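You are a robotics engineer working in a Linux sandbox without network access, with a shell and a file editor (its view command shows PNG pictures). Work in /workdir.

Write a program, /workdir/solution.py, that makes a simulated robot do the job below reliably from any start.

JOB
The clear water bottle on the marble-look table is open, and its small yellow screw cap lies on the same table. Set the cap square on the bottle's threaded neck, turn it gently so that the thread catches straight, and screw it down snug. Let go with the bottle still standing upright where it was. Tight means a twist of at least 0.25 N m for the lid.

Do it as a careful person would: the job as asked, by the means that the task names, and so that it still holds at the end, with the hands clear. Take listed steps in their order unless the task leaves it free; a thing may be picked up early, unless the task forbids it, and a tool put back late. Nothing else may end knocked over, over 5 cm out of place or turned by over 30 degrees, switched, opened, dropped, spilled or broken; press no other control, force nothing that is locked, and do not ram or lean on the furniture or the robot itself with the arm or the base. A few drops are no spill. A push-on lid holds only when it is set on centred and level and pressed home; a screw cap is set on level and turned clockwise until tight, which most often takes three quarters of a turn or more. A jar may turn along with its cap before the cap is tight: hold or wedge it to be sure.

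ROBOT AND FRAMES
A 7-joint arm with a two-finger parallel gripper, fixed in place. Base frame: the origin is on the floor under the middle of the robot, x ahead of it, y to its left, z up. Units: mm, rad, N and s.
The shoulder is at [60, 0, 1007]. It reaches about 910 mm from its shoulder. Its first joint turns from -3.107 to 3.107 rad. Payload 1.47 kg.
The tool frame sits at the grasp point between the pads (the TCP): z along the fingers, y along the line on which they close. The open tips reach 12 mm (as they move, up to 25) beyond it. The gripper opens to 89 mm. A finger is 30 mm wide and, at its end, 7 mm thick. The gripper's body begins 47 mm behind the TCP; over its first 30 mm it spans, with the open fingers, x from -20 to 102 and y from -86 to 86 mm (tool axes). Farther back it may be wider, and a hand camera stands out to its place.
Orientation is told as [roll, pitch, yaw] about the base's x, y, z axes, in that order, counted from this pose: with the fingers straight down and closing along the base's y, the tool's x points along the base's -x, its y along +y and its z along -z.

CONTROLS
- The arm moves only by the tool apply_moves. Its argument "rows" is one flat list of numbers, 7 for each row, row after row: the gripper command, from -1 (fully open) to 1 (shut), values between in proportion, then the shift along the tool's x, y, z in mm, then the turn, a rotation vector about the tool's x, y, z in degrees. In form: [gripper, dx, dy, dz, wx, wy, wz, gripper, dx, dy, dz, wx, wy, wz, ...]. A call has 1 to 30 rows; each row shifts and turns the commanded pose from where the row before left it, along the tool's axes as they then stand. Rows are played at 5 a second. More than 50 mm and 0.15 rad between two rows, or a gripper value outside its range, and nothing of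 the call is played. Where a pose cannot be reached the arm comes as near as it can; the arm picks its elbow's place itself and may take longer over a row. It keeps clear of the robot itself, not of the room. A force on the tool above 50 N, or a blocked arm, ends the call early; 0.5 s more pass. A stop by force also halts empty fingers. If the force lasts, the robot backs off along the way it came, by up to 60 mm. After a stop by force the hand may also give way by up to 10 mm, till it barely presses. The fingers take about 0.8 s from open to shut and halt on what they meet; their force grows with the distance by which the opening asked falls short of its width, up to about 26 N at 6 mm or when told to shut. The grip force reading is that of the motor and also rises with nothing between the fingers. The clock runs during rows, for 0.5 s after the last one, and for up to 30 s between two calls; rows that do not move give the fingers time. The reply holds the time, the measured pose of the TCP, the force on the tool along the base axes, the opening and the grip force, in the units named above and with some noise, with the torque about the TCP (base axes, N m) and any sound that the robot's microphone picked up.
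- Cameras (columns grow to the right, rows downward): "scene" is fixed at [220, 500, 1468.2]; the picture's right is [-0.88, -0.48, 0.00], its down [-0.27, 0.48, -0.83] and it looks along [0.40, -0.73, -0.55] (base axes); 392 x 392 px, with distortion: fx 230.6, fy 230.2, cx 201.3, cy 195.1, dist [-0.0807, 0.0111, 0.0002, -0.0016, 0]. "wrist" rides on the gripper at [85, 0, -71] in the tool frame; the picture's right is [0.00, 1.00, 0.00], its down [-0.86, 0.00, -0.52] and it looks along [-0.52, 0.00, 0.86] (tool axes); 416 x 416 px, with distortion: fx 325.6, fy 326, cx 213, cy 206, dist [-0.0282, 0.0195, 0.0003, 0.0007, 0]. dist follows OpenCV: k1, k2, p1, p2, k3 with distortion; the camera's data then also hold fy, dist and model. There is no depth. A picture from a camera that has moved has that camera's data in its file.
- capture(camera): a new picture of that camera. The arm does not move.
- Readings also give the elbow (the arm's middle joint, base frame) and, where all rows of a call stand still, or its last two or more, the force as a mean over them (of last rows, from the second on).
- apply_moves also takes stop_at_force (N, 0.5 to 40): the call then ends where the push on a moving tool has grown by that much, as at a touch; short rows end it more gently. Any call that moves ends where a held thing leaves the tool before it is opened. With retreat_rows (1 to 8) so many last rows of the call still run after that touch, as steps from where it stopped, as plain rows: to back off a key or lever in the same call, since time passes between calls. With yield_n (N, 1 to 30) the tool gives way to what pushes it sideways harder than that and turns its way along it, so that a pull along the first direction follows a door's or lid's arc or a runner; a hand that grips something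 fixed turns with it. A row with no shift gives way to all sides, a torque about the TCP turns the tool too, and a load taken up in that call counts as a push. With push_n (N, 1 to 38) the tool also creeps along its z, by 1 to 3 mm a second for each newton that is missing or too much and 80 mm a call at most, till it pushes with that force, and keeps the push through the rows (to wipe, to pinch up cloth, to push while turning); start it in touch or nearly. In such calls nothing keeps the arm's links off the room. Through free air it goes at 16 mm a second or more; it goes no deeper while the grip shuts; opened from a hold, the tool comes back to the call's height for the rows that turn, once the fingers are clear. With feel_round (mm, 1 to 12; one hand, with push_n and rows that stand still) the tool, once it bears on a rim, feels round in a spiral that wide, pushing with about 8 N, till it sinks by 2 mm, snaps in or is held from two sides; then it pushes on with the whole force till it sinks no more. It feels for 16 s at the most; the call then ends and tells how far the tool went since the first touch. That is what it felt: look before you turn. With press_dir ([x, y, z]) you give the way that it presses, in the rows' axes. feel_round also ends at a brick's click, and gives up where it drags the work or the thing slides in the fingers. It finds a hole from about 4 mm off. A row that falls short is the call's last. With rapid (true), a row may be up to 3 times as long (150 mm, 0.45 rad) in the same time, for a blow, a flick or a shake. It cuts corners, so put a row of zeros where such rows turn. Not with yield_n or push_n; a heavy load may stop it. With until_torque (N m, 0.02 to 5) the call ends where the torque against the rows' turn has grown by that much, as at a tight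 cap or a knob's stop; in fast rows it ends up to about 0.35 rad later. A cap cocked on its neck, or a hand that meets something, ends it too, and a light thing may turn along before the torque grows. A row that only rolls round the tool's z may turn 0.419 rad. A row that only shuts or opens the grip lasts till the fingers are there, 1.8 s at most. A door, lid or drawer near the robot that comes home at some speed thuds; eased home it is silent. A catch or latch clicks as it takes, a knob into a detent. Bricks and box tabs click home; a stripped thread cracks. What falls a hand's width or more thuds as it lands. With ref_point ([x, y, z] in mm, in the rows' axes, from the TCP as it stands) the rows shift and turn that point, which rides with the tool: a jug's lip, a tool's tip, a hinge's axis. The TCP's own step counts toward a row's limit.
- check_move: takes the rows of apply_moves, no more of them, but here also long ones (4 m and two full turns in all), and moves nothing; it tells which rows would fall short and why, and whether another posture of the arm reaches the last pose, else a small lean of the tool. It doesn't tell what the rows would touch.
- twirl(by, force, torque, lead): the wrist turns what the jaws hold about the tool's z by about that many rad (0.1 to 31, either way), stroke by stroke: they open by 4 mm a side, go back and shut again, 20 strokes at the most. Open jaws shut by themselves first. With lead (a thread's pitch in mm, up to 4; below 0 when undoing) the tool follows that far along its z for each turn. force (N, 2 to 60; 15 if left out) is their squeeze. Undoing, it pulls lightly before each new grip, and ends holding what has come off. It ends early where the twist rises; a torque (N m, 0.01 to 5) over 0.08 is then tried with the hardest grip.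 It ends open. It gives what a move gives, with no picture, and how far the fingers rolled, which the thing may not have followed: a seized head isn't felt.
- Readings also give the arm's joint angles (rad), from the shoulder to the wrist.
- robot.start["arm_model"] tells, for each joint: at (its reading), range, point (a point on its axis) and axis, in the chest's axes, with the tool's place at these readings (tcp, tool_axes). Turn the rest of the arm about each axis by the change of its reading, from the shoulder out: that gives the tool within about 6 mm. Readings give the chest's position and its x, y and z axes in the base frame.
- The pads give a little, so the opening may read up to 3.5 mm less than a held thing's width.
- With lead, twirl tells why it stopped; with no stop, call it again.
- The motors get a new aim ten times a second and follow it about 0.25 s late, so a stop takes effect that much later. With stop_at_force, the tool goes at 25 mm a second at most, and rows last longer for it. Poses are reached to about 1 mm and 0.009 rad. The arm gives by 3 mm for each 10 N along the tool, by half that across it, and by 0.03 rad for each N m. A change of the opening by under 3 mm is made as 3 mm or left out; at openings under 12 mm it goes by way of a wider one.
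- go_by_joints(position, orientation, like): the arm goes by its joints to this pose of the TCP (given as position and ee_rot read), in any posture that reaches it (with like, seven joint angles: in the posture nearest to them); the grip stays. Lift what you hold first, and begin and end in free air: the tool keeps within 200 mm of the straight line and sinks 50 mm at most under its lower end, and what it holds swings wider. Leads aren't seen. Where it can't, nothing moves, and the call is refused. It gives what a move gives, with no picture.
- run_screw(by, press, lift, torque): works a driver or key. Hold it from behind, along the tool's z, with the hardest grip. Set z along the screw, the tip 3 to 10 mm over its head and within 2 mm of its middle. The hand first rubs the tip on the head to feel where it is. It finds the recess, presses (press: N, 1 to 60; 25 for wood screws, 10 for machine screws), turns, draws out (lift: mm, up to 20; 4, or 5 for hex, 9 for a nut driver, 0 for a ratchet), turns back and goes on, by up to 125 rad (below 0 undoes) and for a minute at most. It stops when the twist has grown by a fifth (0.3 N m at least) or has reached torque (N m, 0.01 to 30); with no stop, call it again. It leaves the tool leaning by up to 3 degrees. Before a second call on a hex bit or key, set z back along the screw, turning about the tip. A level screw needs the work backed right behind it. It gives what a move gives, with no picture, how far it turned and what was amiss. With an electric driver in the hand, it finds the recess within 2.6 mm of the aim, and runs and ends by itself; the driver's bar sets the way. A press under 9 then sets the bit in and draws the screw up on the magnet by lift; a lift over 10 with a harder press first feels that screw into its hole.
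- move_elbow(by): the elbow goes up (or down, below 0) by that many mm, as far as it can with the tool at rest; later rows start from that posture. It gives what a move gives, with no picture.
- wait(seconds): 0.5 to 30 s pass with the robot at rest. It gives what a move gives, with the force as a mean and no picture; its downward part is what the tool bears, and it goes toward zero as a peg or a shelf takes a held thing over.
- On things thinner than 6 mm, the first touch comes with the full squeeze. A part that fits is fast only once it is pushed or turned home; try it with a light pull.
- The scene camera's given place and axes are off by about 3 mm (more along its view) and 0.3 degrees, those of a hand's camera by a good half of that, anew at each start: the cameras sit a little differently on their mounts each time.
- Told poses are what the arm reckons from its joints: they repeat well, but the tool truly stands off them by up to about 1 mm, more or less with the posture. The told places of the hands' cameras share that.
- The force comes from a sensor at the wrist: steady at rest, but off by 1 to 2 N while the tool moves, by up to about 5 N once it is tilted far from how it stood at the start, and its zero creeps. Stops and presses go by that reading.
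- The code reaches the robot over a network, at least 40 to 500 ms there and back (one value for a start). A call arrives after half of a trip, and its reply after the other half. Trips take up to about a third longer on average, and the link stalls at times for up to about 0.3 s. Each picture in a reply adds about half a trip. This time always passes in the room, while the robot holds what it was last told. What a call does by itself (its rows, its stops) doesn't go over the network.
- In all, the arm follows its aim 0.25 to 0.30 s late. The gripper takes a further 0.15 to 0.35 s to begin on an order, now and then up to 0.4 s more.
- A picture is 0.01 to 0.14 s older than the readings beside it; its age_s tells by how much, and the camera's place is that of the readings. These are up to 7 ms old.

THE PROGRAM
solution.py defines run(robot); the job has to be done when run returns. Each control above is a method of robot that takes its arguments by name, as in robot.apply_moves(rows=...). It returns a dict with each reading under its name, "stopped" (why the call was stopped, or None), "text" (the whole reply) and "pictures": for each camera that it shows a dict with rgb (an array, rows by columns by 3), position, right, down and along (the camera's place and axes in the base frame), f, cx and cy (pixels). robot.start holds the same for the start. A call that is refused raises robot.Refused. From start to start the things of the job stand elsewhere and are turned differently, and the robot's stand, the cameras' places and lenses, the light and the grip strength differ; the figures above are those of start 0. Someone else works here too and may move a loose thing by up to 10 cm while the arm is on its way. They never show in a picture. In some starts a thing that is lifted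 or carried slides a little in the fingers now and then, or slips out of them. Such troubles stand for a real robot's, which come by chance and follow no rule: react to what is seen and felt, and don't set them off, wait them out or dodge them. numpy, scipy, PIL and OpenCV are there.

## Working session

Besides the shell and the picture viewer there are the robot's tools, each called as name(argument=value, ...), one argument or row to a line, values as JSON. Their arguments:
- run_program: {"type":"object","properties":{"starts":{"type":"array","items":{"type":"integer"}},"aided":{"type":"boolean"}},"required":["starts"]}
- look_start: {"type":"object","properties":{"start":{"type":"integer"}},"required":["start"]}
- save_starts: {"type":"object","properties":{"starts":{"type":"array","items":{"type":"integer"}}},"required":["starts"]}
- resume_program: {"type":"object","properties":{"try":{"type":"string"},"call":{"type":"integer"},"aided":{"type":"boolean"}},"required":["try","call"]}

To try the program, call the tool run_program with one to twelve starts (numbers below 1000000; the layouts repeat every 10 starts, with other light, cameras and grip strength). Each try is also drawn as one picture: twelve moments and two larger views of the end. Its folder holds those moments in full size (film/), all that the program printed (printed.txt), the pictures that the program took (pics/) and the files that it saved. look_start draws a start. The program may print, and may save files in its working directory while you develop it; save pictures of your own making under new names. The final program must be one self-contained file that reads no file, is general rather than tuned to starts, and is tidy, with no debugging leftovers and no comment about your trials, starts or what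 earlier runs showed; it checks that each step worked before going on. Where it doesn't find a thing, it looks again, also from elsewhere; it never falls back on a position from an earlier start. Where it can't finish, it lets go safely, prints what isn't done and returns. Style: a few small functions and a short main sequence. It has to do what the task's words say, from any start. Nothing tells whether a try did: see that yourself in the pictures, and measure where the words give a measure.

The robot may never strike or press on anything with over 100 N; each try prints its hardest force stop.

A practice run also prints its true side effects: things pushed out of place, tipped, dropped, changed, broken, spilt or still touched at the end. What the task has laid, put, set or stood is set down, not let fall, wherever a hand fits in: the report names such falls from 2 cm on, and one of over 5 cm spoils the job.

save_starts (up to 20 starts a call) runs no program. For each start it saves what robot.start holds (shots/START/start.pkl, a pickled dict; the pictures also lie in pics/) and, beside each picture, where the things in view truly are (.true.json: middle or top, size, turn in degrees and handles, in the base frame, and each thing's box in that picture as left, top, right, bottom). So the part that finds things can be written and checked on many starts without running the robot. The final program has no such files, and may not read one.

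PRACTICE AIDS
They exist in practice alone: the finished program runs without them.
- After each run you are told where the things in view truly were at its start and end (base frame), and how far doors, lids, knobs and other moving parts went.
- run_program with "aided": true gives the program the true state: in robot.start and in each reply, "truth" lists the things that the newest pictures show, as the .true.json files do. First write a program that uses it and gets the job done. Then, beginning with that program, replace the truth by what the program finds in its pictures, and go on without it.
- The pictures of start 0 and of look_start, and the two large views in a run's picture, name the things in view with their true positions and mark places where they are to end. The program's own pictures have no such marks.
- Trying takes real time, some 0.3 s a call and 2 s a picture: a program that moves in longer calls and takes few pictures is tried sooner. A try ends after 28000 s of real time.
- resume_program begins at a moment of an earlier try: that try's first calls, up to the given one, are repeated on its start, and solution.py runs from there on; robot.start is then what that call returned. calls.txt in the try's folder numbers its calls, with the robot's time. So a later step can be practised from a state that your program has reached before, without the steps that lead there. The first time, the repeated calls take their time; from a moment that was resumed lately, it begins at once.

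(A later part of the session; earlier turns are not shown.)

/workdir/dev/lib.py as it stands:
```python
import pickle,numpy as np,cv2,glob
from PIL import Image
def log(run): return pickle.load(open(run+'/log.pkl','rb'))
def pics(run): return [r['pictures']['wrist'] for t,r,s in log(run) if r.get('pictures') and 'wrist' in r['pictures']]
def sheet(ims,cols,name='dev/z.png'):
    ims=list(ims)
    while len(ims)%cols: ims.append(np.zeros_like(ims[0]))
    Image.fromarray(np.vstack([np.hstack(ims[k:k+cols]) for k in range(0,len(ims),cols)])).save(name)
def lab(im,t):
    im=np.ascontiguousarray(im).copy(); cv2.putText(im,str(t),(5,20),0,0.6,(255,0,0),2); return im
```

```bash
cd /workdir; cat > dev/core.py <<'E'
"""Screws the yellow cap onto the open water bottle.

The hand camera finds the cap and the yellow ring on the bottle's neck. The cap is set on with the
hand upright, run down gently, and tightened while the hand holds the bottle down on the table.
A bottle beyond the upright hand's reach is brought nearer for that and put back afterwards.
Lengths are in mm, angles in rad, forces in N.
"""
from itertools import combinations

import cv2
import numpy as np
from scipy import ndimage
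from scipy.spatial.transform import Rotation

CAP_RADIUS, CAP_HEIGHT = 15.8, 13.0
BOTTLE_RADIUS, BOTTLE_HEIGHT = 32.0, 213.4
RING_RADIUS, RING_HEIGHT = 15.2, 199.5  # lower edge of the ring on the neck
CATCH_DEPTH, SEAT_DEPTH = 6.5, 9.9      # how far the cap sinks to the thread, and to its seat
TIGHT = 0.28                            # N m, a little over what is asked

SHOULDER = np.array([60.0, 0.0, 1007.0])
WRIST_IN, WRIST_BACK, WRIST_REACH = 76.0, 247.0, 635.0
CAP_REACH, BOTTLE_REACH = 690.0, 565.0  # how far out the upright hand can work on each
OPENING, TIP = 55.0, 22.0               # the fingers' gap for picking, and their length past the TCP
GRIP_HEIGHT = 28.0                      # of the TCP over the held cap's lower edge
TRAVEL_HEIGHT = BOTTLE_HEIGHT + 70.0
MOST_TWIST = 2.7
HAND_OUTLINE = np.array([[110, 0], [102, 45], [50, 70], [0, 86], [-40, 70], [-62, 30], [-62, -30],
                         [-40, -70], [0, -86], [50, -70], [102, -45]], float)
UP = np.array([0.0, 0.0, 1.0])
DOWN = Rotation.from_euler("y", np.pi)
STILL = np.zeros(6)


class Trouble(Exception):
    """A step did not work."""


def require(condition, complaint):
    if not condition:
        raise Trouble(complaint)


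# Geometry

def level(angle):
    return np.stack([np.cos(angle), np.sin(angle), np.zeros_like(angle)], -1)


def bearing(vector):
    return np.arctan2(vector[1], vector[0])


def apart(a, b):
    return np.linalg.norm((a - b)[..., :2], axis=-1)


def at_height(place, z):
    return np.array([place[0], place[1], z])


def grid(middle, reach, step):
    ticks = np.arange(-reach, reach + step / 2, step)
    x, y = np.meshgrid(ticks, ticks, indexing="ij")
    return middle + np.dstack([x, y, 0 * x])


def best(points, scores):
    index = np.unravel_index(np.argmax(scores), scores.shape)
    return points[index], scores[index]


def attitude(place, twist, lean):
    """The hand leaning away from the robot and twisted about its fingers (0: camera outwards)."""
    return Rotation.from_euler("ZYZ", [bearing(place - SHOULDER), -lean, twist + np.pi]) * DOWN


def least_lean(place):
    leans = np.linspace(0, 1.2, 241)
    out = apart(place, SHOULDER) - WRIST_IN * np.cos(leans) - WRIST_BACK * np.sin(leans)
    up = place[2] - SHOULDER[2] + WRIST_BACK * np.cos(leans) - WRIST_IN * np.sin(leans)
    within = np.hypot(out, up) <= WRIST_REACH
    require(within.any(), "the place is out of reach")
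    return leans[np.argmax(within)]


# The hand

class Hand:
    def __init__(self, robot):
        self.robot, self.state, self.grip = robot, robot.start, -1.0

    @property
    def place(self):
        return np.array(self.state["position"], float)

    @property
    def axes(self):
        return Rotation.from_euler("xyz", self.state["ee_rot"]) * DOWN

    @property
    def angles(self):
        """Twist and lean as they stand."""
        turn = (attitude(self.place, 0, 0).inv() * self.axes).as_matrix()
        return np.array([np.arctan2(-turn[1, 0], turn[1, 1]), np.arctan2(turn[0, 2], turn[2, 2])])

    @property
    def torque(self):
        return self.state["wrist_torque"][2]

    def holds(self, least, most):
        return self.grip == 1 and least < self.state["grip_width"] < most

    def look(self):
        return View(self.robot.capture(camera="wrist")["pictures"]["wrist"])

    def play(self, steps, **options):
        rows = [float(value) for step in steps for value in (self.grip, *step)]
        self.state = self.robot.apply_moves(rows=rows, **options)
        return not self.state["stopped"]

    def open(self, width=OPENING):
        self.grip = 1 - 2 * width / 89
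        self.play([STILL] * 4)

    def shut(self):
        self.open(0)

    def move(self, place, twist=None, lean=0.0, step=30.0, **options):
        """Go straight to a pose, leaning more where reach demands it; tell whether it was reached."""
        start, angles = self.place, self.angles
        change = np.array([angles[0] if twist is None else twist, max(lean, least_lean(place))]) - angles
        swing = np.abs(change).sum() + apart(place, start) / apart((place + start) / 2, SHOULDER)
        count = int(max(np.linalg.norm(place - start) / step, swing / 0.11)) + 1
        axes, steps = self.axes, []
        for done in range(1, count + 1):
            goal = start + (place - start) * done / count
            turned = attitude(goal, *(angles + change * done / count))
            steps.append([*axes.inv().apply((place - start) / count),
                          *(axes.inv() * turned).as_rotvec(degrees=True)])
            axes = turned
            if len(steps) == 29 or done == count:
                if not self.play(steps + [STILL], **options) or np.linalg.norm(self.place - goal) > 4:
                    return False
                steps = []
        return True

    def go(self, place, twist=None, lean=0.0, **options):
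        require(self.move(place, twist, lean, **options), "the hand was stopped on its way")

    def rise(self, z):
        if self.place[2] < z - 5:
            self.go(at_height(self.place, z), lean=self.angles[1], step=20)

    def touch(self, lowest, lean=0.0):
        """Sink slowly till something bears the hand."""
        return not self.move(at_height(self.place, lowest), lean=lean, step=1.2, stop_at_force=3)

    def press(self, force, rows=8):
        return self.play([STILL] * rows, push_n=force)

    def turn(self, axis, angle, rate, **options):
        """Turn clockwise about an upright axis; tell whether the turn ran to its end."""
        count = int(abs(angle) / rate) + 1
        pivot = self.axes.inv().apply(at_height(axis, self.place[2]) - self.place)
        return self.play([[0, 0, 0, 0, 0, np.degrees(angle) / count]] * count,
                         ref_point=pivot.tolist(), **options)

    def straighten(self, force):
        tilt = np.cross(self.axes.apply(UP), -UP)
        return self.play([[0, 0, 0, *np.degrees(self.axes.inv().apply(tilt))]] + [STILL] * 3, push_n=force)


# Seeing

class View:
    """A picture, as brightness and yellowness against the table's own colour."""

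    def __init__(self, picture):
        self.eye = np.array(picture["position"], float)
        self.axes = np.array([picture[key] for key in ("right", "down", "along")], float)
        self.focal = np.array([picture["f"], picture["fy"]])
        self.middle = np.array([picture["cx"], picture["cy"]])
        self.bend = picture["dist"][:2]
        rgb = cv2.GaussianBlur(picture["rgb"].astype(np.float32), (0, 0), 0.6)
        rgb /= np.median(rgb[rgb[..., 2] >= np.median(rgb[..., 2])], axis=0)
        self.light = rgb.mean(axis=2)
        self.yellow = (rgb[..., 1] - rgb[..., 2]) / (3 * self.light + 0.15)

    def stretch(self, flat):
        square = np.minimum((flat ** 2).sum(-1, keepdims=True), 2)
        return 1 + self.bend[0] * square + self.bend[1] * square ** 2

    def ray(self, pixel):
        flat = (pixel - self.middle) / self.focal
        ray = np.append(flat / self.stretch(flat), 1) @ self.axes
        return ray / np.linalg.norm(ray)

    def sample(self, image, points):
        seen = (points - self.eye) @ self.axes.T
        flat = seen[..., :2] / np.maximum(seen[..., 2:], 1)
        pixels = self.middle + self.focal * flat * self.stretch(flat)
        return cv2.remap(image, pixels.astype(np.float32), None, cv2.INTER_LINEAR)


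def cap_sights(view):
    """For each lone yellow disc: its direction, and its distance if it is as big as the cap."""
    labels, _ = ndimage.label(view.yellow > 0.17)
    rows, columns = np.indices(labels.shape)
    sights = []
    for label in np.flatnonzero(np.bincount(labels.ravel()) > 60)[1:]:
        blob = labels == label
        pixel = np.array([columns[blob].mean(), rows[blob].mean()])
        radius = np.sqrt(blob.sum() / np.pi)
        away = np.hypot(columns - pixel[0], rows - pixel[1]) / radius
        around = np.median(view.yellow[(away > 1.4) & (away < 1.9)])
        if away[blob].max() < 1.3 and np.median(view.yellow[blob]) > 0.21 and around < 0.07:
            ray = view.ray(pixel)
            sights.append((ray, CAP_RADIUS * view.focal[0] / radius / (ray @ view.axes[2]) ** 1.5))
    return sights


def find_table(views):
    """The table's height, from where two lines of sight to the cap cross."""
    for one, other in combinations(views, 2):
        for ray, distance in cap_sights(one):
            for other_ray, _ in cap_sights(other):
                lengths = np.linalg.lstsq(np.c_[ray, -other_ray], other.eye - one.eye, rcond=None)[0]
                middle = one.eye + lengths[0] * ray
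                miss = np.linalg.norm(other.eye + lengths[1] * other_ray - middle)
                if miss < 6 and 0.8 * lengths[0] < distance < 1.35 * lengths[0]:
                    return middle[2] - CAP_HEIGHT / 2
    return None


def find_cap(view, z):
    """The middle of the cap's lower edge, if it is seen at that height."""
    for ray, distance in cap_sights(view):
        length = (z + CAP_HEIGHT / 2 - view.eye[2]) / ray[2]
        if 0.8 * length < distance < 1.35 * length:
            return at_height(view.eye + length * ray, z)
    return None


def find_ring(view, guess, reach):
    """The middle of the thin yellow ring, searched for around a guess at its height."""
    points = grid(guess + 2 * UP, reach, 2.0)
    ways = level(np.linspace(0, 2 * np.pi, 16, endpoint=False))
    inner, band, outer = (np.array([view.sample(view.yellow, points + radius * way) for way in ways])
                          for radius in (8, 14.5, 21))
    ground = np.maximum(inner, outer)
    scores = np.clip(band - ground, -0.04, 0.08).mean(0) - 0.3 * np.median(ground, 0).clip(0)
    ring, score = best(points, scores)
    return ring - 2 * UP if score > 0.03 else None


def find_edge(view, guess, radius, reach=5.0):
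    """The exact middle of a level circle along whose near side the yellow ends."""
    points = grid(guess, reach, 0.1)
    ways = level(bearing(view.eye - guess) + np.linspace(-1.1, 1.1, 31))
    scores = np.mean([view.sample(view.yellow, points + (radius - 0.6) * way)
                      - view.sample(view.yellow, points + (radius + 0.6) * way) for way in ways], 0)
    middle, score = best(points, scores)
    require(score > 0.04, "the cap or the neck is not where it should be")
    return middle


class Scene:
    """Where the cap and the ring are, and how much bare table lies around each place."""

    def __init__(self, views, cap, ring):
        self.cap, self.ring = cap, ring
        self.places = grid(at_height(SHOULDER, cap[2]), 1000, 5.0)
        seen = [ndimage.binary_fill_holes(ndimage.median_filter((view.yellow > 0.085) | (view.light < 0.4), 5))
                for view in views]
        bare = [view.sample(np.float32(~cover), self.places) > 0.5 for view, cover in zip(views, seen)]
        self.clearance = 5.0 * ndimage.distance_transform_edt(np.any(bare, axis=0))

    @property
    def table(self):
        return self.cap[2]

    def room(self, points):
        cells = (points - self.places[0, 0])[..., :2] / 5.0
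        return ndimage.map_coordinates(self.clearance, np.moveaxis(cells, -1, 0), order=1)

    def clearest_twist(self):
        """The twist that keeps the hand farthest from other things while it takes the cap."""
        def room_at(twist):
            outline = self.cap + attitude(self.cap, twist, 0).apply(np.c_[HAND_OUTLINE, 0 * HAND_OUTLINE[:, 0]])
            return min(self.room(outline).min(), apart(outline, self.ring).min() - BOTTLE_RADIUS, 40)
        return max(np.linspace(-MOST_TWIST, MOST_TWIST, 55), key=lambda twist: room_at(twist) - abs(twist))

    def free_spot(self, thing, other, reach):
        """A near place within reach to which a thing can be moved over bare table."""
        spots = grid(thing, 400, 10.0).reshape(-1, 3)
        spots = spots[apart(spots, SHOULDER) < reach - 30]
        paths = thing + np.linspace(0, 1, 30)[:, None, None] * (spots - thing)
        on_way = np.where(apart(paths, thing) > 60, self.room(paths), 100).min(0)
        margin = np.min([on_way - BOTTLE_RADIUS, apart(paths, other).min(0) - 50,
                         self.room(spots) - 50, apart(spots, other) - 120], axis=0)
        spot, _ = best(spots, np.minimum(margin, 25) - 0.05 * apart(spots, thing))
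        require(margin.max() > 0, "there is no free place within reach")
        return spot


def survey(hand, table):
    """Sweep the table from above, and again from lower down, till both cap and bottle are seen."""
    hand.rise(1300)
    views, cap, ring = [], None, None
    for out, z, lean in ((380, 1400, 0.87), (480, 1300, 0.95)):
        for azimuth in np.arange(1.2, -1.3, -0.4):
            place = at_height(SHOULDER + out * level(azimuth), z)
            hand.state = hand.robot.go_by_joints(
                position=place.tolist(), like=[azimuth, -0.6, 0, 1.7, 0, 1.2, 0],
                orientation=(attitude(place, 0, lean) * DOWN.inv()).as_euler("xyz").tolist())
            views.append(hand.look())
            table = find_table(views) if table is None else table
            if table is None or len(views) < 3:
                continue
            for view in reversed(views):
                cap = find_cap(view, table) if cap is None else cap
                ahead = at_height(view.eye + view.axes[2] * 450, table + RING_HEIGHT)
                ring = find_ring(view, ahead, 360) if ring is None else ring
            if cap is not None and ring is not None:
                return Scene(views, cap, ring)
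    raise Trouble("the cap was not found" if cap is None else "the bottle was not found")


# The steps

def carry(hand, thing, spot, find, height, lean):
    """Take a thing with the leaning hand and move it, just clear of the table; tell where it stood."""
    def hold_at(place):
        return at_height(place, table + height) - attitude(place, 0, lean).apply(TIP * UP)

    table = spot[2]
    hand.rise(table + TRAVEL_HEIGHT)
    hand.go(at_height(hold_at(thing), table + TRAVEL_HEIGHT + 20), 0, lean)
    hand.open(70)
    seen = find(hand.look())
    require(seen is not None and apart(seen, thing) < 20, "the thing to be moved is no longer there")
    hand.go(hold_at(seen) + 45 * UP, 0, lean, stop_at_force=6)
    seen = find(hand.look())
    require(seen is not None and apart(seen, thing) < 20, "the thing to be moved is no longer there")
    hand.go(hold_at(seen), 0, lean, step=3, stop_at_force=5)
    hand.open(38)
    hand.shut()
    require(hand.holds(20, 35), "the fingers missed the thing to be moved")
    hand.go(hold_at(seen) + 10 * UP, 0, lean, step=2)
    hand.go(hold_at(spot) + 10 * UP, 0, lean, step=6, stop_at_force=8)
    hand.go(hold_at(spot), 0, lean, step=1.5)
    hand.open(70)
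    hand.rise(table + TRAVEL_HEIGHT)
    return at_height(seen, table)


def move_bottle(hand, ring, spot):
    return carry(hand, ring, spot, lambda view: find_ring(view, ring, 40), RING_HEIGHT - 1, 0.75)


def pick_cap(hand, scene):
    """Feel for the table beside the cap and take the cap by its middle."""
    twist = scene.clearest_twist()
    hand.rise(scene.table + TRAVEL_HEIGHT)
    hand.go(scene.cap + TRAVEL_HEIGHT * UP, twist)
    hand.open()
    hand.go(scene.cap + 120 * UP, stop_at_force=6)
    for height in (55, TIP + 10):
        cap = find_cap(hand.look(), scene.table)
        require(cap is not None and apart(cap, scene.cap) < 20, "the cap is no longer where it was")
        hand.go(cap + height * UP, step=5, stop_at_force=5)
    require(hand.touch(scene.table + TIP - 15), "the table was not felt")
    table = hand.place[2] - TIP
    require(abs(table - scene.table) < 8, "the fingers came down on something")
    hand.go(at_height(hand.place, table + GRIP_HEIGHT), step=3)
    scene.cap = find_edge(hand.look(), at_height(cap, table), CAP_RADIUS, 8)
    scene.ring[2] = table + RING_HEIGHT
    hand.go(scene.cap + GRIP_HEIGHT * UP, step=3)
    hand.open(38)
    hand.shut()
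    require(hand.holds(29, 34), "the fingers missed the cap")
    hand.rise(table + TRAVEL_HEIGHT)


def find_neck(hand, scene):
    """The bottle's axis, seen from two opposite sides so that the camera's own error cancels."""
    ring, sights = scene.ring, []
    for twist in (MOST_TWIST - np.pi, MOST_TWIST):
        hand.go(at_height(ring, scene.table + TRAVEL_HEIGHT), twist)
        require(hand.holds(29, 34), "the cap slipped out")
        view = hand.look()
        seen = find_ring(view, ring, 30)
        require(seen is not None and apart(seen, ring) < 12, "the bottle is no longer where it was")
        ring = find_edge(view, seen, RING_RADIUS)
        sights.append(ring)
    return np.mean(sights, axis=0)


def set_cap_on(hand, axis):
    """Feel the rim's height, line the cap up by sight and let it sink to the thread; tell the rim's height."""
    expected = axis[2] - RING_HEIGHT + BOTTLE_HEIGHT + GRIP_HEIGHT
    hand.go(at_height(axis + hand.axes.apply([0, 4, 0]), expected + 9), step=6, stop_at_force=5)
    require(hand.touch(expected - 12), "the bottle's rim was not felt")
    rim = hand.place[2]
    for attempt in range(12):
        hand.go(at_height(hand.place, rim + 3), step=3)
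        require(hand.holds(29, 34), "the cap slipped out")
        view = hand.look()
        cap = find_edge(view, at_height(hand.place, axis[2] - RING_HEIGHT + BOTTLE_HEIGHT + hand.place[2] - rim), CAP_RADIUS, 6)
        ring = find_edge(view, axis, RING_RADIUS)
        search = 0.35 * np.sqrt(attempt) * level(2.4 * attempt)
        hand.go(at_height(hand.place + ring - cap + search, rim + 2))
        hand.press(4, 10)
        if rim - hand.place[2] > CATCH_DEPTH - 2:
            return rim
        hand.press(1, 3)
    raise Trouble("the cap does not go onto the neck")


def regrip(hand, axis):
    hand.press(1)
    hand.open(42)
    hand.go(at_height(axis, hand.place[2]), MOST_TWIST)
    hand.shut()
    require(hand.holds(29, 34), "the fingers missed the cap")


def run_down(hand, axis, rim):
    """Turn the cap under a light push till it meets its seat."""
    for _ in range(12):
        if hand.angles[0] < 1 - MOST_TWIST:
            regrip(hand, axis)
        hand.press(11, 4)
        stroke = min(hand.angles[0] + MOST_TWIST - 0.6, 2.8)
        free = hand.turn(axis, stroke, 0.1, push_n=11, until_torque=0.07)
        if not free and rim - hand.place[2] > SEAT_DEPTH - 1.2:
            return
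    raise Trouble("the cap does not run down to its seat")


def tighten(hand, axis, idle_torque):
    """Hold the bottle down through the cap, so that it cannot turn along, and twist."""
    for _ in range(4):
        if hand.angles[0] < 0.3 - MOST_TWIST:
            regrip(hand, axis)
        hand.press(38)
        hand.straighten(38)
        hand.turn(axis, 0.35, 0.035, push_n=38)
        if hand.torque - idle_torque >= TIGHT:
            return
    raise Trouble("the cap is on but not tight")


def run(robot):
    hand = Hand(robot)
    scene = survey(hand, None)
    home = None
    if apart(scene.ring, SHOULDER) > BOTTLE_REACH:
        spot = scene.free_spot(at_height(scene.ring, scene.table), scene.cap, BOTTLE_REACH)
        home = move_bottle(hand, scene.ring, spot)
        scene.ring = at_height(spot, scene.ring[2])
    pick_cap(hand, scene)
    axis = find_neck(hand, scene)
    idle_torque = hand.torque
    rim = set_cap_on(hand, axis)
    run_down(hand, axis, rim)
    tighten(hand, axis, idle_torque)
    hand.press(1)
    hand.open()
    hand.rise(scene.table + TRAVEL_HEIGHT)
    if home is not None:
        move_bottle(hand, axis, home)
E
cat > dev/trace.py <<'E'


# ---- development tracer ----
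import pickle as _pickle, traceback as _tb
_out = []
_log = []
def _say(*a):
    _out.append(' '.join(str(x) for x in a))
def _fmt(v):
    if isinstance(v, np.ndarray): return str(np.round(v, 2).tolist())
    if isinstance(v, (float, np.floating)): return str(round(float(v), 3))
    if isinstance(v, (tuple, list)): return '(' + ', '.join(_fmt(x) for x in v) + ')'
    if isinstance(v, (int, str, bool, type(None))): return str(v)
    return '.'
class _Proxy:
    def __init__(s, robot):
        s._r = robot; s.start = robot.start; s.Refused = robot.Refused; s.n = 0; s.last = robot.start; s.truth = None
        _log.append(('start', robot.start, robot.start))
    def __getattr__(s, name):
        def call(**kw):
            s.n += 1
            try:
                r = getattr(s._r, name)(**kw)
            except s.Refused as e:
                _say(s.n, name, 'REFUSED', e); raise
            if 'position' in r: s.last = r
            _log.append((name, r, s.last))
            opts = {k: v for k, v in kw.items() if k not in ('rows', 'ref_point', 'position', 'orientation', 'like', 'camera')}
            if 'position' in r:
                known = ('chest', 'elbow', 'joint', 'time', 'position', 'ee_rot', 'wrist_', 'grip', 'mean')
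                extra = ' '.join(l for l in r['text'].split('\n') if not l.startswith(known))
                _say(' ', s.n, name[:5], len(kw.get('rows', [])) // 7, opts or '', 't', r['time'], r['position'], r['ee_rot'], 'j7', r['joint angles'][6], 'F', r['wrist_force'], 'T', r['wrist_torque'], 'w', r['grip_width'], r['gripper_force'], extra)
            else:
                _say(' ', s.n, name)
            t = [(t['name'][:5], t['centre'], t['yaw'], t['tilt']) for t in r.get('truth') or [] if t['name'] in ('lid', 'water bottle')]
            if t and t != s.truth: _say('        truth', t); s.truth = t
            return r
        return call
def _wrap(name):
    f = globals()[name]
    def g(*a, **k):
        if name not in _quiet: _say('>', name, _fmt(a))
        try: r = f(*a, **k)
        except Exception as e:
            _say('!', name, repr(e)); raise
        _say('<', name, _fmt(a) if name in _quiet else '', '=', _fmt(r)); return r
    globals()[name] = g
_quiet = ('find_table', 'find_cap', 'find_ring', 'find_edge', 'best')
for _n in _quiet + ('survey', 'carry', 'pick_cap', 'find_neck', 'set_cap_on', 'regrip', 'run_down', 'tighten', 'let_go', 'flip_cap', 'check_capped'):
    if _n in globals(): _wrap(_n)
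_run = run
def run(robot):
    try:
        _run(_Proxy(robot))
    except Exception as e:
        _say(_tb.format_exc()); print('CRASH', repr(e))
    open('trace.txt', 'w').write('\n'.join(_out) + '\n')
    _pickle.dump(_log, open('log.pkl', 'wb'))
E
cat > dev/mk.sh <<'E'
#!/bin/sh
cat /workdir/dev/core.py /workdir/dev/trace.py > /workdir/solution.py
E
chmod +x dev/mk.sh; dev/mk.sh
cat > dev/t1.py <<'E'
from lib import *
from core import *
for s in [1,2,5,7,8,9]:
    L=log(f'runs/018_start{s}')
    class R: start=L[-1][2]
    h=Hand(R); print(h.angles, (attitude(h.place,*h.angles).inv()*h.axes).magnitude())
    R.start=L[0][2]; h=Hand(R); print(h.angles, (attitude(h.place,*h.angles).inv()*h.axes).magnitude())
    V=[View(p) for p in pics(f'runs/018_start{s}')[1:]]
    t=find_table(V); cap=find_cap(V[0],t); ring=find_ring(V[1],at_height(V[1].eye+V[1].axes[2]*450,t+RING_HEIGHT),360)
    sc=Scene(V,cap,ring); print(s,t,cap,ring,sc.clearest_twist(),sc.free_spot(at_height(ring,t),cap,565))
E
python dev/t1.py
```

```text
[0.00108975 0.87100692] 0.005705680948804441
[-3.12607432e+00  1.55177047e-05] 0.0009998795932122417
1 883.0566400337781 [671.4095984  176.88278383 883.05664003] [ 658.865       390.545      1082.55664003] -0.6000000000000001 [508.865      290.545      883.05664003]
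[-0.00451464  0.87600583] 0.0014169742335041714
[2.74555138e+00 1.84519056e-03] 0.0007715390178109979Traceback (most recent call last):
  File "/workdir/dev/t1.py", line 10, in <module>
    sc=Scene(V,cap,ring); print(s,t,cap,ring,sc.clearest_twist(),sc.free_spot(at_height(ring,t),cap,565))
                                             ~~~~~~~~~~~~~~~~~^^
  File "/workdir/dev/core.py", line 292, in clearest_twist
    return max(np.linspace(-MOST_TWIST, MOST_TWIST, 55), key=lambda twist: room_at(twist) - abs(twist))
  File "/workdir/dev/core.py", line 292, in <lambda>
    return max(np.linspace(-MOST_TWIST, MOST_TWIST, 55), key=lambda twist: room_at(twist) - abs(twist))
                                                                           ~~~~~~~^^^^^^^
  File "/workdir/dev/core.py", line 291, in room_at
    return min(self.room(outline).min(), apart(outline, self.ring).min() - BOTTLE_RADIUS, 40)
                                         ~~~~~^^^^^^^^^^^^^^^^^^^^
  File "/workdir/dev/core.py", line 55, in apart
    return np.linalg.norm((a - b)[..., :2], axis=-1)
                           ~~^~~
TypeError: unsupported operand type(s) for -: 'float' and 'NoneType'
```

run_program(
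  starts=[2,3,1],
  aided=true,
)

```text
start 2: the program ran to its end; ended at 151 s after 66 calls; force stops 0; side effects: none; picture: runs/019_start2/film.png
truly, at the start (base frame, mm): water bottle middle [401.0, 223.0, 986.0], turned -176.0 degrees
truly, at the end (base frame, mm): water bottle middle [402.0, 221.0, 986.0], turned 165.0 degrees; lid middle [402.0, 221.0, 1090.0], turned -118.0 degrees; white backing paper middle [435.0, 504.0, 884.0], its own corners [[362.0, 509.0, 885.0], [430.0, 433.0, 897.0], [508.0, 499.0, 890.0], [440.0, 577.0, 884.0]], 100% lying open; fragile sticker middle [435.0, 504.0, 884.0], its own corners [[365.0, 509.0, 885.0], [430.0, 436.0, 897.0], [505.0, 500.0, 889.0], [440.0, 575.0, 883.0]], 100% lying open; white backing paper middle [425.0, 521.0, 883.0], its own corners [[353.0, 531.0, 886.0], [415.0, 449.0, 889.0], [498.0, 512.0, 886.0], [435.0, 594.0, 885.0]], 100% lying open; fragile sticker middle [425.0, 521.0, 883.0], its own corners [[355.0, 531.0, 886.0], [416.0, 452.0, 888.0], [495.0, 512.0, 886.0], [434.0, 591.0, 885.0]], 100% lying open; white backing paper middle [433.0, 540.0, 883.0], its own corners [[363.0, 563.0, 885.0], [410.0, 471.0, 884.0], [502.0, 518.0, 886.0], [455.0, 610.0, 888.0]], 100% lying open; fragile sticker middle [433.0, 540.0, 883.0], its own corners [[365.0, 562.0, 885.0], [411.0, 473.0, 884.0], [500.0, 519.0, 886.0], [454.0, 607.0, 888.0]], 100% lying open; small parcel middle [749.0, 326.0, 927.0], turned -47.0 degrees; white backing paper middle [427.0, 554.0, 883.0], its own corners [[355.0, 568.0, 886.0], [412.0, 482.0, 883.0], [499.0, 539.0, 886.0], [442.0, 625.0, 891.0]], 100% lying open; fragile sticker middle [427.0, 554.0, 883.0], its own corners [[358.0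, 568.0, 886.0], [413.0, 485.0, 882.0], [496.0, 539.0, 885.0], [441.0, 622.0, 890.0]], 100% lying open; white backing paper middle [431.0, 569.0, 884.0], its own corners [[452.0, 638.0, 896.0], [361.0, 589.0, 891.0], [410.0, 499.0, 881.0], [501.0, 548.0, 887.0]], 100% lying open; fragile sticker middle [431.0, 569.0, 884.0], its own corners [[451.0, 635.0, 895.0], [364.0, 589.0, 890.0], [411.0, 501.0, 881.0], [499.0, 549.0, 887.0]], 100% lying open

start 3: the program ran to its end; ended at 154 s after 87 calls; force stops 0; side effects: none; picture: runs/019_start3/film.png
truly, at the start (base frame, mm): water bottle middle [542.0, 268.0, 986.0], turned 168.0 degrees
truly, at the end (base frame, mm): water bottle middle [543.0, 265.0, 986.0], turned 130.0 degrees; lid middle [543.0, 265.0, 1090.0], turned -139.0 degrees; small parcel middle [820.0, 396.0, 927.0], turned -47.0 degrees; white backing paper middle [506.0, 575.0, 884.0], its own corners [[433.0, 580.0, 885.0], [501.0, 503.0, 897.0], [579.0, 570.0, 890.0], [511.0, 648.0, 884.0]], 100% lying open; fragile sticker middle [506.0, 575.0, 884.0], its own corners [[436.0, 579.0, 885.0], [501.0, 507.0, 897.0], [576.0, 570.0, 889.0], [511.0, 645.0, 883.0]], 100% lying open; white backing paper middle [496.0, 592.0, 883.0], its own corners [[423.0, 602.0, 886.0], [486.0, 520.0, 889.0], [568.0, 582.0, 886.0], [506.0, 665.0, 885.0]], 100% lying open; fragile sticker middle [496.0, 592.0, 883.0], its own corners [[426.0, 602.0, 886.0], [486.0, 523.0, 888.0], [566.0, 583.0, 886.0], [505.0, 662.0, 885.0]], 100% lying open; white backing paper middle [503.0, 611.0, 883.0], its own corners [[433.0, 633.0, 885.0], [481.0, 541.0, 884.0], [573.0, 589.0, 886.0], [526.0, 681.0, 888.0]], 100% lying open; fragile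 sticker middle [503.0, 611.0, 883.0], its own corners [[436.0, 633.0, 885.0], [482.0, 544.0, 884.0], [570.0, 590.0, 886.0], [525.0, 678.0, 888.0]], 100% lying open

start 1: the program ran to its end; ended at 135 s after 59 calls; force stops 0; side effects: water was pushed out of place; water is still touched; picture: runs/019_start1/film.png
truly, at the start (base frame, mm): water bottle middle [662.0, 392.0, 986.0], turned -17.0 degrees
truly, at the end (base frame, mm): water bottle middle [511.0, 274.0, 986.0], turned -103.0 degrees; lid middle [455.0, 496.0, 890.0], turned -66.0 degrees; white backing paper middle [498.0, 504.0, 884.0], its own corners [[435.0, 542.0, 884.0], [461.0, 443.0, 893.0], [561.0, 466.0, 889.0], [536.0, 567.0, 886.0]], 100% lying open; fragile sticker middle [498.0, 504.0, 884.0], its own corners [[438.0, 541.0, 884.0], [462.0, 446.0, 894.0], [558.0, 468.0, 889.0], [535.0, 565.0, 885.0]], 100% lying open; white backing paper middle [497.0, 524.0, 883.0], its own corners [[437.0, 566.0, 886.0], [455.0, 465.0, 886.0], [557.0, 482.0, 886.0], [539.0, 584.0, 888.0]], 100% lying open; fragile sticker middle [497.0, 524.0, 883.0], its own corners [[439.0, 565.0, 886.0], [457.0, 467.0, 886.0], [555.0, 484.0, 886.0], [537.0, 582.0, 888.0]], 100% lying open; white backing paper middle [512.0, 538.0, 884.0], its own corners [[460.0, 590.0, 886.0], [461.0, 486.0, 882.0], [564.0, 486.0, 887.0], [564.0, 589.0, 892.0]], 100% lying open; fragile sticker middle [512.0, 538.0, 883.0], its own corners [[462.0, 588.0, 886.0], [463.0, 488.0, 882.0], [562.0, 488.0, 886.0], [562.0, 587.0, 891.0]], 100% lying open; white backing paper middle [513.0, 552.0, 884.0], its own corners [[456.0, 598.0, 888.0], [467.0, 495.0, 881.0], [570.0, 506.0, 886.0], [559.0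, 609.0, 894.0]], 100% lying open; fragile sticker middle [513.0, 552.0, 884.0], its own corners [[459.0, 596.0, 887.0], [469.0, 498.0, 881.0], [568.0, 508.0, 886.0], [557.0, 607.0, 894.0]], 100% lying open; white backing paper middle [524.0, 564.0, 886.0], its own corners [[574.0, 615.0, 900.0], [471.0, 614.0, 893.0], [473.0, 511.0, 881.0], [577.0, 513.0, 888.0]], 100% lying open; fragile sticker middle [524.0, 564.0, 886.0], its own corners [[572.0, 613.0, 899.0], [473.0, 612.0, 892.0], [475.0, 513.0, 881.0], [575.0, 515.0, 888.0]], 100% lying open; small parcel middle [820.0, 326.0, 927.0], turned -47.0 degrees
CRASH Trouble('the cap is on but not tight')
```

```bash
cd /workdir; cat > dev/tr.sh <<'E'
#!/bin/sh
grep -v "capture$" /workdir/runs/$1/trace.txt | grep -v "^< best" | sed 's/, /,/g; s/apply //' | cut -c1-${2:-210}
E
chmod +x dev/tr.sh; dev/tr.sh 019_start1
```

```text
> survey (.,None)
  1 5  t 1.7 [356.4,-4.8,1299.8] [-0.001,0.0,0.0] j7 2.576 F [-0.1,-0.1,0.0] T [0.01,-0.02,-0.01] w 88.8 0.0 
        truth [('water',[662.0,392.0,986.0],-17.0,0)]
  2 go_by 0  t 5.6 [197.3,354.1,1400.4] [-0.003,0.869,-1.942] j7 -0.017 F [0.1,0.0,0.0] T [0.0,0.0,0.01] w 88.8 0.1 
< find_table ((.)) = None
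  4 go_by 0  t 7.5 [325.1,272.4,1399.8] [0.0,0.866,-2.339] j7 -0.017 F [0.2,-0.3,-0.2] T [0.04,-0.02,0.01] w 88.8 0.1 
< find_table ((.,.)) = None
  6 go_by 0  t 9.4 [409.9,147.3,1400.1] [-0.004,0.866,-2.747] j7 -0.002 F [-0.2,0.2,0.0] T [-0.02,-0.02,-0.03] w 88.8 0.1 
< find_table ((.,.,.)) = 883.519
< find_cap (.,883.519) = [671.07,176.97,883.52]
< find_ring (.,[541.73,204.3,1083.02],360) = [657.73,388.3,1083.02]
< survey  = .
> carry (.,[657.73,388.3,1083.02],[507.73,288.3,883.52],.,198.5,0.75)
  8 15  t 14.7 [645.8,381.0,1187.2] [0.005,0.754,-2.558] j7 0.026 F [0.0,-0.1,0.3] T [-0.02,0.02,0.0] w 88.8 0.2 
        truth [('water',[662.0,392.0,986.0],-17.0,0),('lid',[672.0,177.0,886.0],-45.0,0)]
  9 4  t 16.9 [645.8,380.9,1187.2] [0.005,0.754,-2.558] j7 0.026 F [0.2,-0.3,0.1] T [0.01,0.01,0.02] w 70.0 0.1 
< find_ring (.,[657.73,388.3,1083.02],40) = [661.73,390.3,1083.02]
  11 3 {'stop_at_force': 6} t 20.0 [648.7,382.5,1143.7] [0.005,0.754,-2.558] j7 0.031 F [0.0,0.1,-0.1] T [-0.02,-0.01,-0.01] w 70.0 0.1 
< find_ring (.,[657.73,388.3,1083.02],40) = [661.73,390.3,1083.02]
  13 17 {'stop_at_force': 5} t 24.6 [649.5,382.6,1097.7] [-0.006,0.744,-2.574] j7 0.049 F [0.1,0.1,0.1] T [-0.02,0.02,0.0] w 70.0 0.1 
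  14 4  t 26.8 [649.5,382.6,1098.0] [-0.006,0.744,-2.574] j7 0.049 F [0.0,0.3,0.0] T [-0.03,0.01,-0.01] w 38.0 0.1 
  15 4  t 28.8 [649.4,382.6,1098.0] [-0.006,0.744,-2.574] j7 0.049 F [-0.2,0.3,0.2] T [-0.02,0.01,0.01] w 25.6 23.7 
        truth [('water',[662.0,392.0,987.0],-17.0,0),('lid',[672.0,177.0,886.0],-45.0,0)]
  16 7  t 30.9 [649.2,381.8,1108.0] [0.003,0.752,-2.569] j7 0.052 F [-0.1,0.1,-4.0] T [-0.05,0.05,-0.02] w 25.6 24.5 
        truth [('water',[664.0,391.0,997.0],-17.0,1),('lid',[672.0,177.0,886.0],-45.0,0)]
  17 30 {'stop_at_force': 8} t 38.9 [505.5,285.5,1108.9] [-0.007,0.749,-2.571] j7 -0.079 F [0.0,-0.1,-4.0] T [-0.05,0.06,0.0] w 25.6 23.9 
        truth [('water',[520.0,294.0,997.0],-17.0,1),('lid',[672.0,177.0,886.0],-45.0,0)]
  18 3 {'stop_at_force': 8} t 40.3 [495.5,278.6,1109.1] [-0.007,0.751,-2.571] j7 -0.086 F [0.0,0.1,-4.1] T [-0.05,0.06,-0.01] w 25.6 23.6 
        truth [('water',[510.0,287.0,998.0],-17.0,1),('lid',[672.0,177.0,886.0],-45.0,0)]
  19 9  t 42.9 [495.0,280.6,1098.5] [0.005,0.75,-2.571] j7 -0.056 F [0.3,-0.2,-2.3] T [-0.02,-0.02,0.0] w 25.6 23.4 
        truth [('water',[510.0,289.0,987.0],-17.0,1),('lid',[672.0,177.0,886.0],-45.0,0)]
  20 4  t 45.1 [495.6,280.6,1098.1] [0.007,0.75,-2.562] j7 -0.073 F [0.1,-0.3,0.1] T [0.01,0.01,0.02] w 70.0 0.0 
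        truth [('water',[511.0,288.0,986.0],-16.0,0),('lid',[672.0,177.0,886.0],-45.0,0)]
  21 5  t 46.8 [495.0,280.3,1167.1] [0.007,0.752,-2.562] j7 -0.063 F [0.0,0.0,0.0] T [-0.01,-0.01,-0.01] w 70.0 0.0 
< carry  = [661.73,390.3,883.52]
> pick_cap (.,.)
  22 15  t 50.7 [670.8,176.6,1165.7] [-0.133,0.181,2.812] j7 0.606 F [0.1,-0.1,-0.1] T [0.01,0.01,-0.01] w 70.0 0.0 
  23 4  t 52.7 [670.9,176.6,1166.0] [-0.133,0.181,2.812] j7 0.606 F [0.1,-0.1,0.3] T [0.01,0.02,0.0] w 54.8 0.1 
  24 7 {'stop_at_force': 6} t 60.1 [672.0,176.9,1003.2] [-0.002,0.005,2.822] j7 0.609 F [0.1,0.2,0.1] T [-0.03,0.02,0.0] w 54.8 0.1 
< find_cap (.,883.519) = [671.47,176.04,883.52]
  26 14 {'stop_at_force': 5} t 64.1 [671.7,175.5,938.1] [0.005,0.0,2.822] j7 0.611 F [-0.2,0.0,0.0] T [-0.01,-0.03,0.0] w 54.8 0.0 
< find_cap (.,883.519) = [671.96,175.48,883.52]
  28 6 {'stop_at_force': 5} t 66.5 [672.3,175.4,916.0] [-0.009,-0.002,2.822] j7 0.604 F [0.0,-0.3,0.1] T [0.03,-0.02,0.01] w 54.8 0.0 
  29 23 {'stop_at_force': 3} t 70.2 [672.1,175.4,902.3] [0.003,0.0,2.822] j7 0.611 F [-0.3,-0.5,1.0] T [0.03,-0.02,0.0] w 54.8 0.2 stopped in row 14: the force on the tool changed by as much as was asked; the c
  30 4  t 71.7 [672.5,175.8,908.5] [0.003,0.002,2.822] j7 0.611 F [0.0,0.0,0.3] T [-0.01,0.0,0.0] w 54.8 0.0 
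< find_edge (.,[671.96,175.48,880.3],15.8,8) = [669.16,176.68,880.3]
  32 3  t 73.7 [669.4,176.4,908.0] [0.003,0.0,2.822] j7 0.613 F [0.1,0.0,0.3] T [0.0,-0.01,0.0] w 54.8 0.0 
  33 4  t 75.6 [669.4,176.3,907.9] [0.003,0.0,2.822] j7 0.613 F [0.0,0.0,0.3] T [0.0,-0.02,0.0] w 38.0 0.0 
  34 4  t 77.6 [669.4,176.3,907.9] [0.003,0.0,2.822] j7 0.613 F [0.0,0.0,0.3] T [-0.02,0.0,0.0] w 31.2 24.4 
        truth [('water',[511.0,288.0,986.0],-16.0,0),('lid',[671.0,176.0,887.0],-45.0,0)]
  35 14  t 81.2 [667.8,175.6,1163.6] [-0.125,0.178,2.808] j7 0.609 F [0.0,0.1,0.2] T [-0.02,0.0,-0.01] w 30.8 23.5 
        truth [('water',[511.0,288.0,986.0],-16.0,0),('lid',[673.0,177.0,1146.0],-45.0,12)]
< pick_cap  = None
> find_neck (.,.)
  36 8  t 83.6 [507.7,287.7,1163.4] [-0.005,0.003,-3.007] j7 0.464 F [-0.2,0.0,0.4] T [-0.02,-0.03,-0.01] w 30.8 24.0 
        truth [('water',[511.0,288.0,986.0],-16.0,0),('lid',[510.0,289.0,1145.0],-18.0,0)]
        truth [('water',[511.0,288.0,986.0],-16.0,0),('lid',[510.0,288.0,1145.0],-18.0,0)]
< find_ring (.,[507.73,288.3,1079.8],30) = [511.73,286.3,1079.8]
< find_edge (.,[511.73,286.3,1079.8],15.2) = [510.83,286.8,1079.8]
  38 30  t 90.8 [511.5,286.2,1163.5] [-0.005,0.0,0.124] j7 -2.604 F [0.0,0.0,0.2] T [-0.01,-0.01,0.0] w 30.8 23.5 
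        truth [('water',[511.0,288.0,986.0],-16.0,0),('lid',[509.0,287.0,1149.0],161.0,0)]
< find_ring (.,[510.83,286.8,1079.8],30) = [510.83,288.8,1079.8]
< find_edge (.,[510.83,288.8,1079.8],15.2) = [511.13,287.4,1079.8]
< find_neck  = [510.98,287.1,1079.8]
> set_cap_on (.,[510.98,287.1,1079.8])
  40 7 {'stop_at_force': 5} t 93.6 [509.7,291.5,1130.7] [0.004,0.004,0.131] j7 -2.613 F [0.2,0.0,0.0] T [0.0,0.03,0.0] w 30.8 24.3 
        truth [('water',[511.0,288.0,986.0],-16.0,0),('lid',[507.0,292.0,1122.0],162.0,0)]
  41 19 {'stop_at_force': 3} t 97.1 [509.4,291.0,1118.0] [-0.005,0.0,0.131] j7 -2.613 F [-0.2,-0.6,0.8] T [0.0,0.0,-0.01] w 30.8 24.0 stopped in row 14: the force on the tool changed by as much as was asked; th
        truth [('water',[511.0,288.0,987.0],-16.0,0),('lid',[507.0,291.0,1109.0],162.0,0)]
  42 3  t 98.5 [509.7,290.9,1121.1] [0.0,-0.009,0.13] j7 -2.616 F [0.0,-0.3,0.1] T [0.03,-0.01,-0.01] w 30.8 23.7 
        truth [('water',[511.0,288.0,986.0],-16.0,0),('lid',[507.0,291.0,1112.0],162.0,1)]
< find_edge (.,[509.7,290.9,1096.8],15.8,6) = [515.7,292.5,1096.8]
< find_edge (.,[510.98,287.1,1079.8],15.2) = [511.08,287.5,1079.8]
  44 2  t 100.2 [505.4,286.0,1119.4] [0.001,0.004,0.131] j7 -2.627 F [-0.1,0.0,0.3] T [0.0,-0.02,0.0] w 30.8 24.4 
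        truth [('water',[511.0,288.0,986.0],-16.0,0),('lid',[503.0,286.0,1110.0],162.0,0)]
  45 10 {'push_n': 4} t 103.0 [505.1,286.4,1108.7] [0.002,0.0,0.131] j7 -2.628 F [0.4,0.4,3.2] T [-0.02,-0.04,0.0] w 30.8 23.8 
        truth [('water',[511.0,288.0,987.0],-16.0,0),('lid',[503.0,287.0,1099.0],162.0,0)]
< set_cap_on  = 1118.0
> run_down (.,[510.98,287.1,1079.8],1118.0)
  46 4 {'push_n': 11} t 104.5 [505.3,286.6,1108.7] [0.002,-0.005,0.131] j7 -2.627 F [-0.5,-0.5,10.4] T [-0.1,-0.07,-0.01] w 30.8 24.2 
        truth [('water',[511.0,288.0,986.0],-16.0,0),('lid',[503.0,287.0,1099.0],162.0,1)]
  47 28 {'push_n': 11,'until_torque': 0.07} t 108.0 [508.1,289.4,1109.1] [0.01,-0.005,-0.665] j7 -1.84 F [0.2,-0.2,0.3] T [0.03,0.01,-0.01] w 30.8 23.7 stopped in row 10: the torque grew by the amount asked; th
        truth [('water',[511.0,287.0,987.0],-18.0,0),('lid',[506.0,291.0,1100.0],116.0,1)]
< run_down  = None
> tighten (.,[510.98,287.1,1079.8],0.0)
  48 8 {'push_n': 38} t 110.3 [507.8,292.3,1085.7] [0.025,-0.018,-0.663] j7 -1.838 F [-4.4,-0.2,24.8] T [-0.34,0.12,-0.01] w 30.8 23.7 
        truth [('water',[514.0,287.0,987.0],-19.0,1),('lid',[506.0,293.0,1092.0],100.0,57)]
  49 4 {'push_n': 38} t 111.9 [507.9,292.7,1083.9] [0.0,-0.006,-0.66] j7 -1.836 F [-6.0,-1.7,37.0] T [-0.61,0.18,0.0] w 30.4 23.8 
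        truth [('water',[514.0,288.0,987.0],-19.0,1),('lid',[506.0,294.0,1092.0],100.0,59)]
  50 10 {'push_n': 38} t 114.7 [512.4,294.9,1083.4] [0.023,-0.006,-1.004] j7 -1.497 F [2.2,2.9,37.8] T [-0.32,-0.05,0.15] w 30.4 23.7 
        truth [('water',[518.0,288.0,987.0],-39.0,1),('lid',[511.0,297.0,1091.0],79.0,60)]
  51 8 {'push_n': 38} t 117.1 [512.5,294.8,1083.4] [0.024,-0.004,-1.009] j7 -1.494 F [2.2,2.9,37.6] T [-0.32,-0.03,0.03] w 30.4 23.9 
  52 4 {'push_n': 38} t 118.6 [513.6,295.9,1083.1] [0.01,0.0,-1.011] j7 -1.489 F [2.8,4.4,37.8] T [-0.15,-0.36,0.12] w 30.4 24.4 
        truth [('water',[519.0,289.0,987.0],-39.0,0),('lid',[512.0,298.0,1091.0],79.0,59)]
  53 10 {'push_n': 38} t 121.4 [518.0,290.7,1083.0] [0.009,-0.005,-1.36] j7 -1.154 F [5.4,-0.6,38.1] T [-0.36,-0.26,0.21] w 30.8 23.8 
        truth [('water',[520.0,282.0,987.0],-59.0,0),('lid',[517.0,293.0,1091.0],59.0,60)]
  54 8 {'push_n': 38} t 123.8 [518.4,290.5,1083.0] [0.007,-0.004,-1.365] j7 -1.152 F [5.6,0.2,37.0] T [-0.32,-0.24,0.06] w 30.8 23.9 
        truth [('water',[520.0,282.0,987.0],-60.0,0),('lid',[518.0,293.0,1091.0],59.0,60)]
  55 4 {'push_n': 38} t 125.4 [518.4,290.6,1083.0] [0.007,-0.004,-1.365] j7 -1.15 F [6.0,-0.6,36.9] T [-0.35,-0.33,0.08] w 30.8 23.6 
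  56 10 {'push_n': 38} t 128.1 [517.1,286.8,1072.6] [-0.01,-0.008,-1.71] j7 -0.819 F [1.4,-2.7,33.0] T [-0.38,-0.03,0.18] w 36.8 23.6 heard: thud
        truth [('water',[515.0,276.0,986.0],-82.0,0),('lid',[455.0,496.0,890.0],-67.0,175)]
  57 8 {'push_n': 38} t 130.5 [516.9,287.6,1064.2] [-0.009,-0.005,-1.711] j7 -0.817 F [2.3,-1.8,33.1] T [-0.29,-0.11,0.17] w 42.4 24.0 
        truth [('water',[515.0,276.0,986.0],-82.0,0),('lid',[455.0,496.0,890.0],-66.0,175)]
  58 4 {'push_n': 38} t 132.1 [516.9,287.4,1056.5] [-0.009,0.0,-1.712] j7 -0.82 F [3.4,-0.2,30.1] T [-0.28,0.33,0.15] w 44.0 23.0 
        truth [('water',[515.0,276.0,987.0],-83.0,0),('lid',[455.0,496.0,890.0],-66.0,175)]
  59 10 {'push_n': 38} t 134.8 [517.1,283.9,1046.5] [-0.009,-0.002,-2.063] j7 -0.48 F [0.9,-2.7,39.4] T [-0.2,0.67,0.22] w 52.4 24.2 
        truth [('water',[511.0,274.0,987.0],-103.0,0),('lid',[455.0,496.0,890.0],-66.0,175)]
! tighten Trouble('the cap is on but not tight')
Traceback (most recent call last):
  File "solution.py",line 527,in run
    _run(_Proxy(robot))
    ~~~~^^^^^^^^^^^^^^^
  File "solution.py",line 468,in run
    tighten(hand,axis,idle_torque)
    ~~~~~~~^^^^^^^^^^^^^^^^^^^^^^^^^
  File "solution.py",line 516,in g
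    try: r = f(*a,**k)
             ~^^^^^^^^^
  File "solution.py",line 452,in tighten
    raise Trouble("the cap is on but not tight")
<run_path>.Trouble: the cap is on but not tight
```

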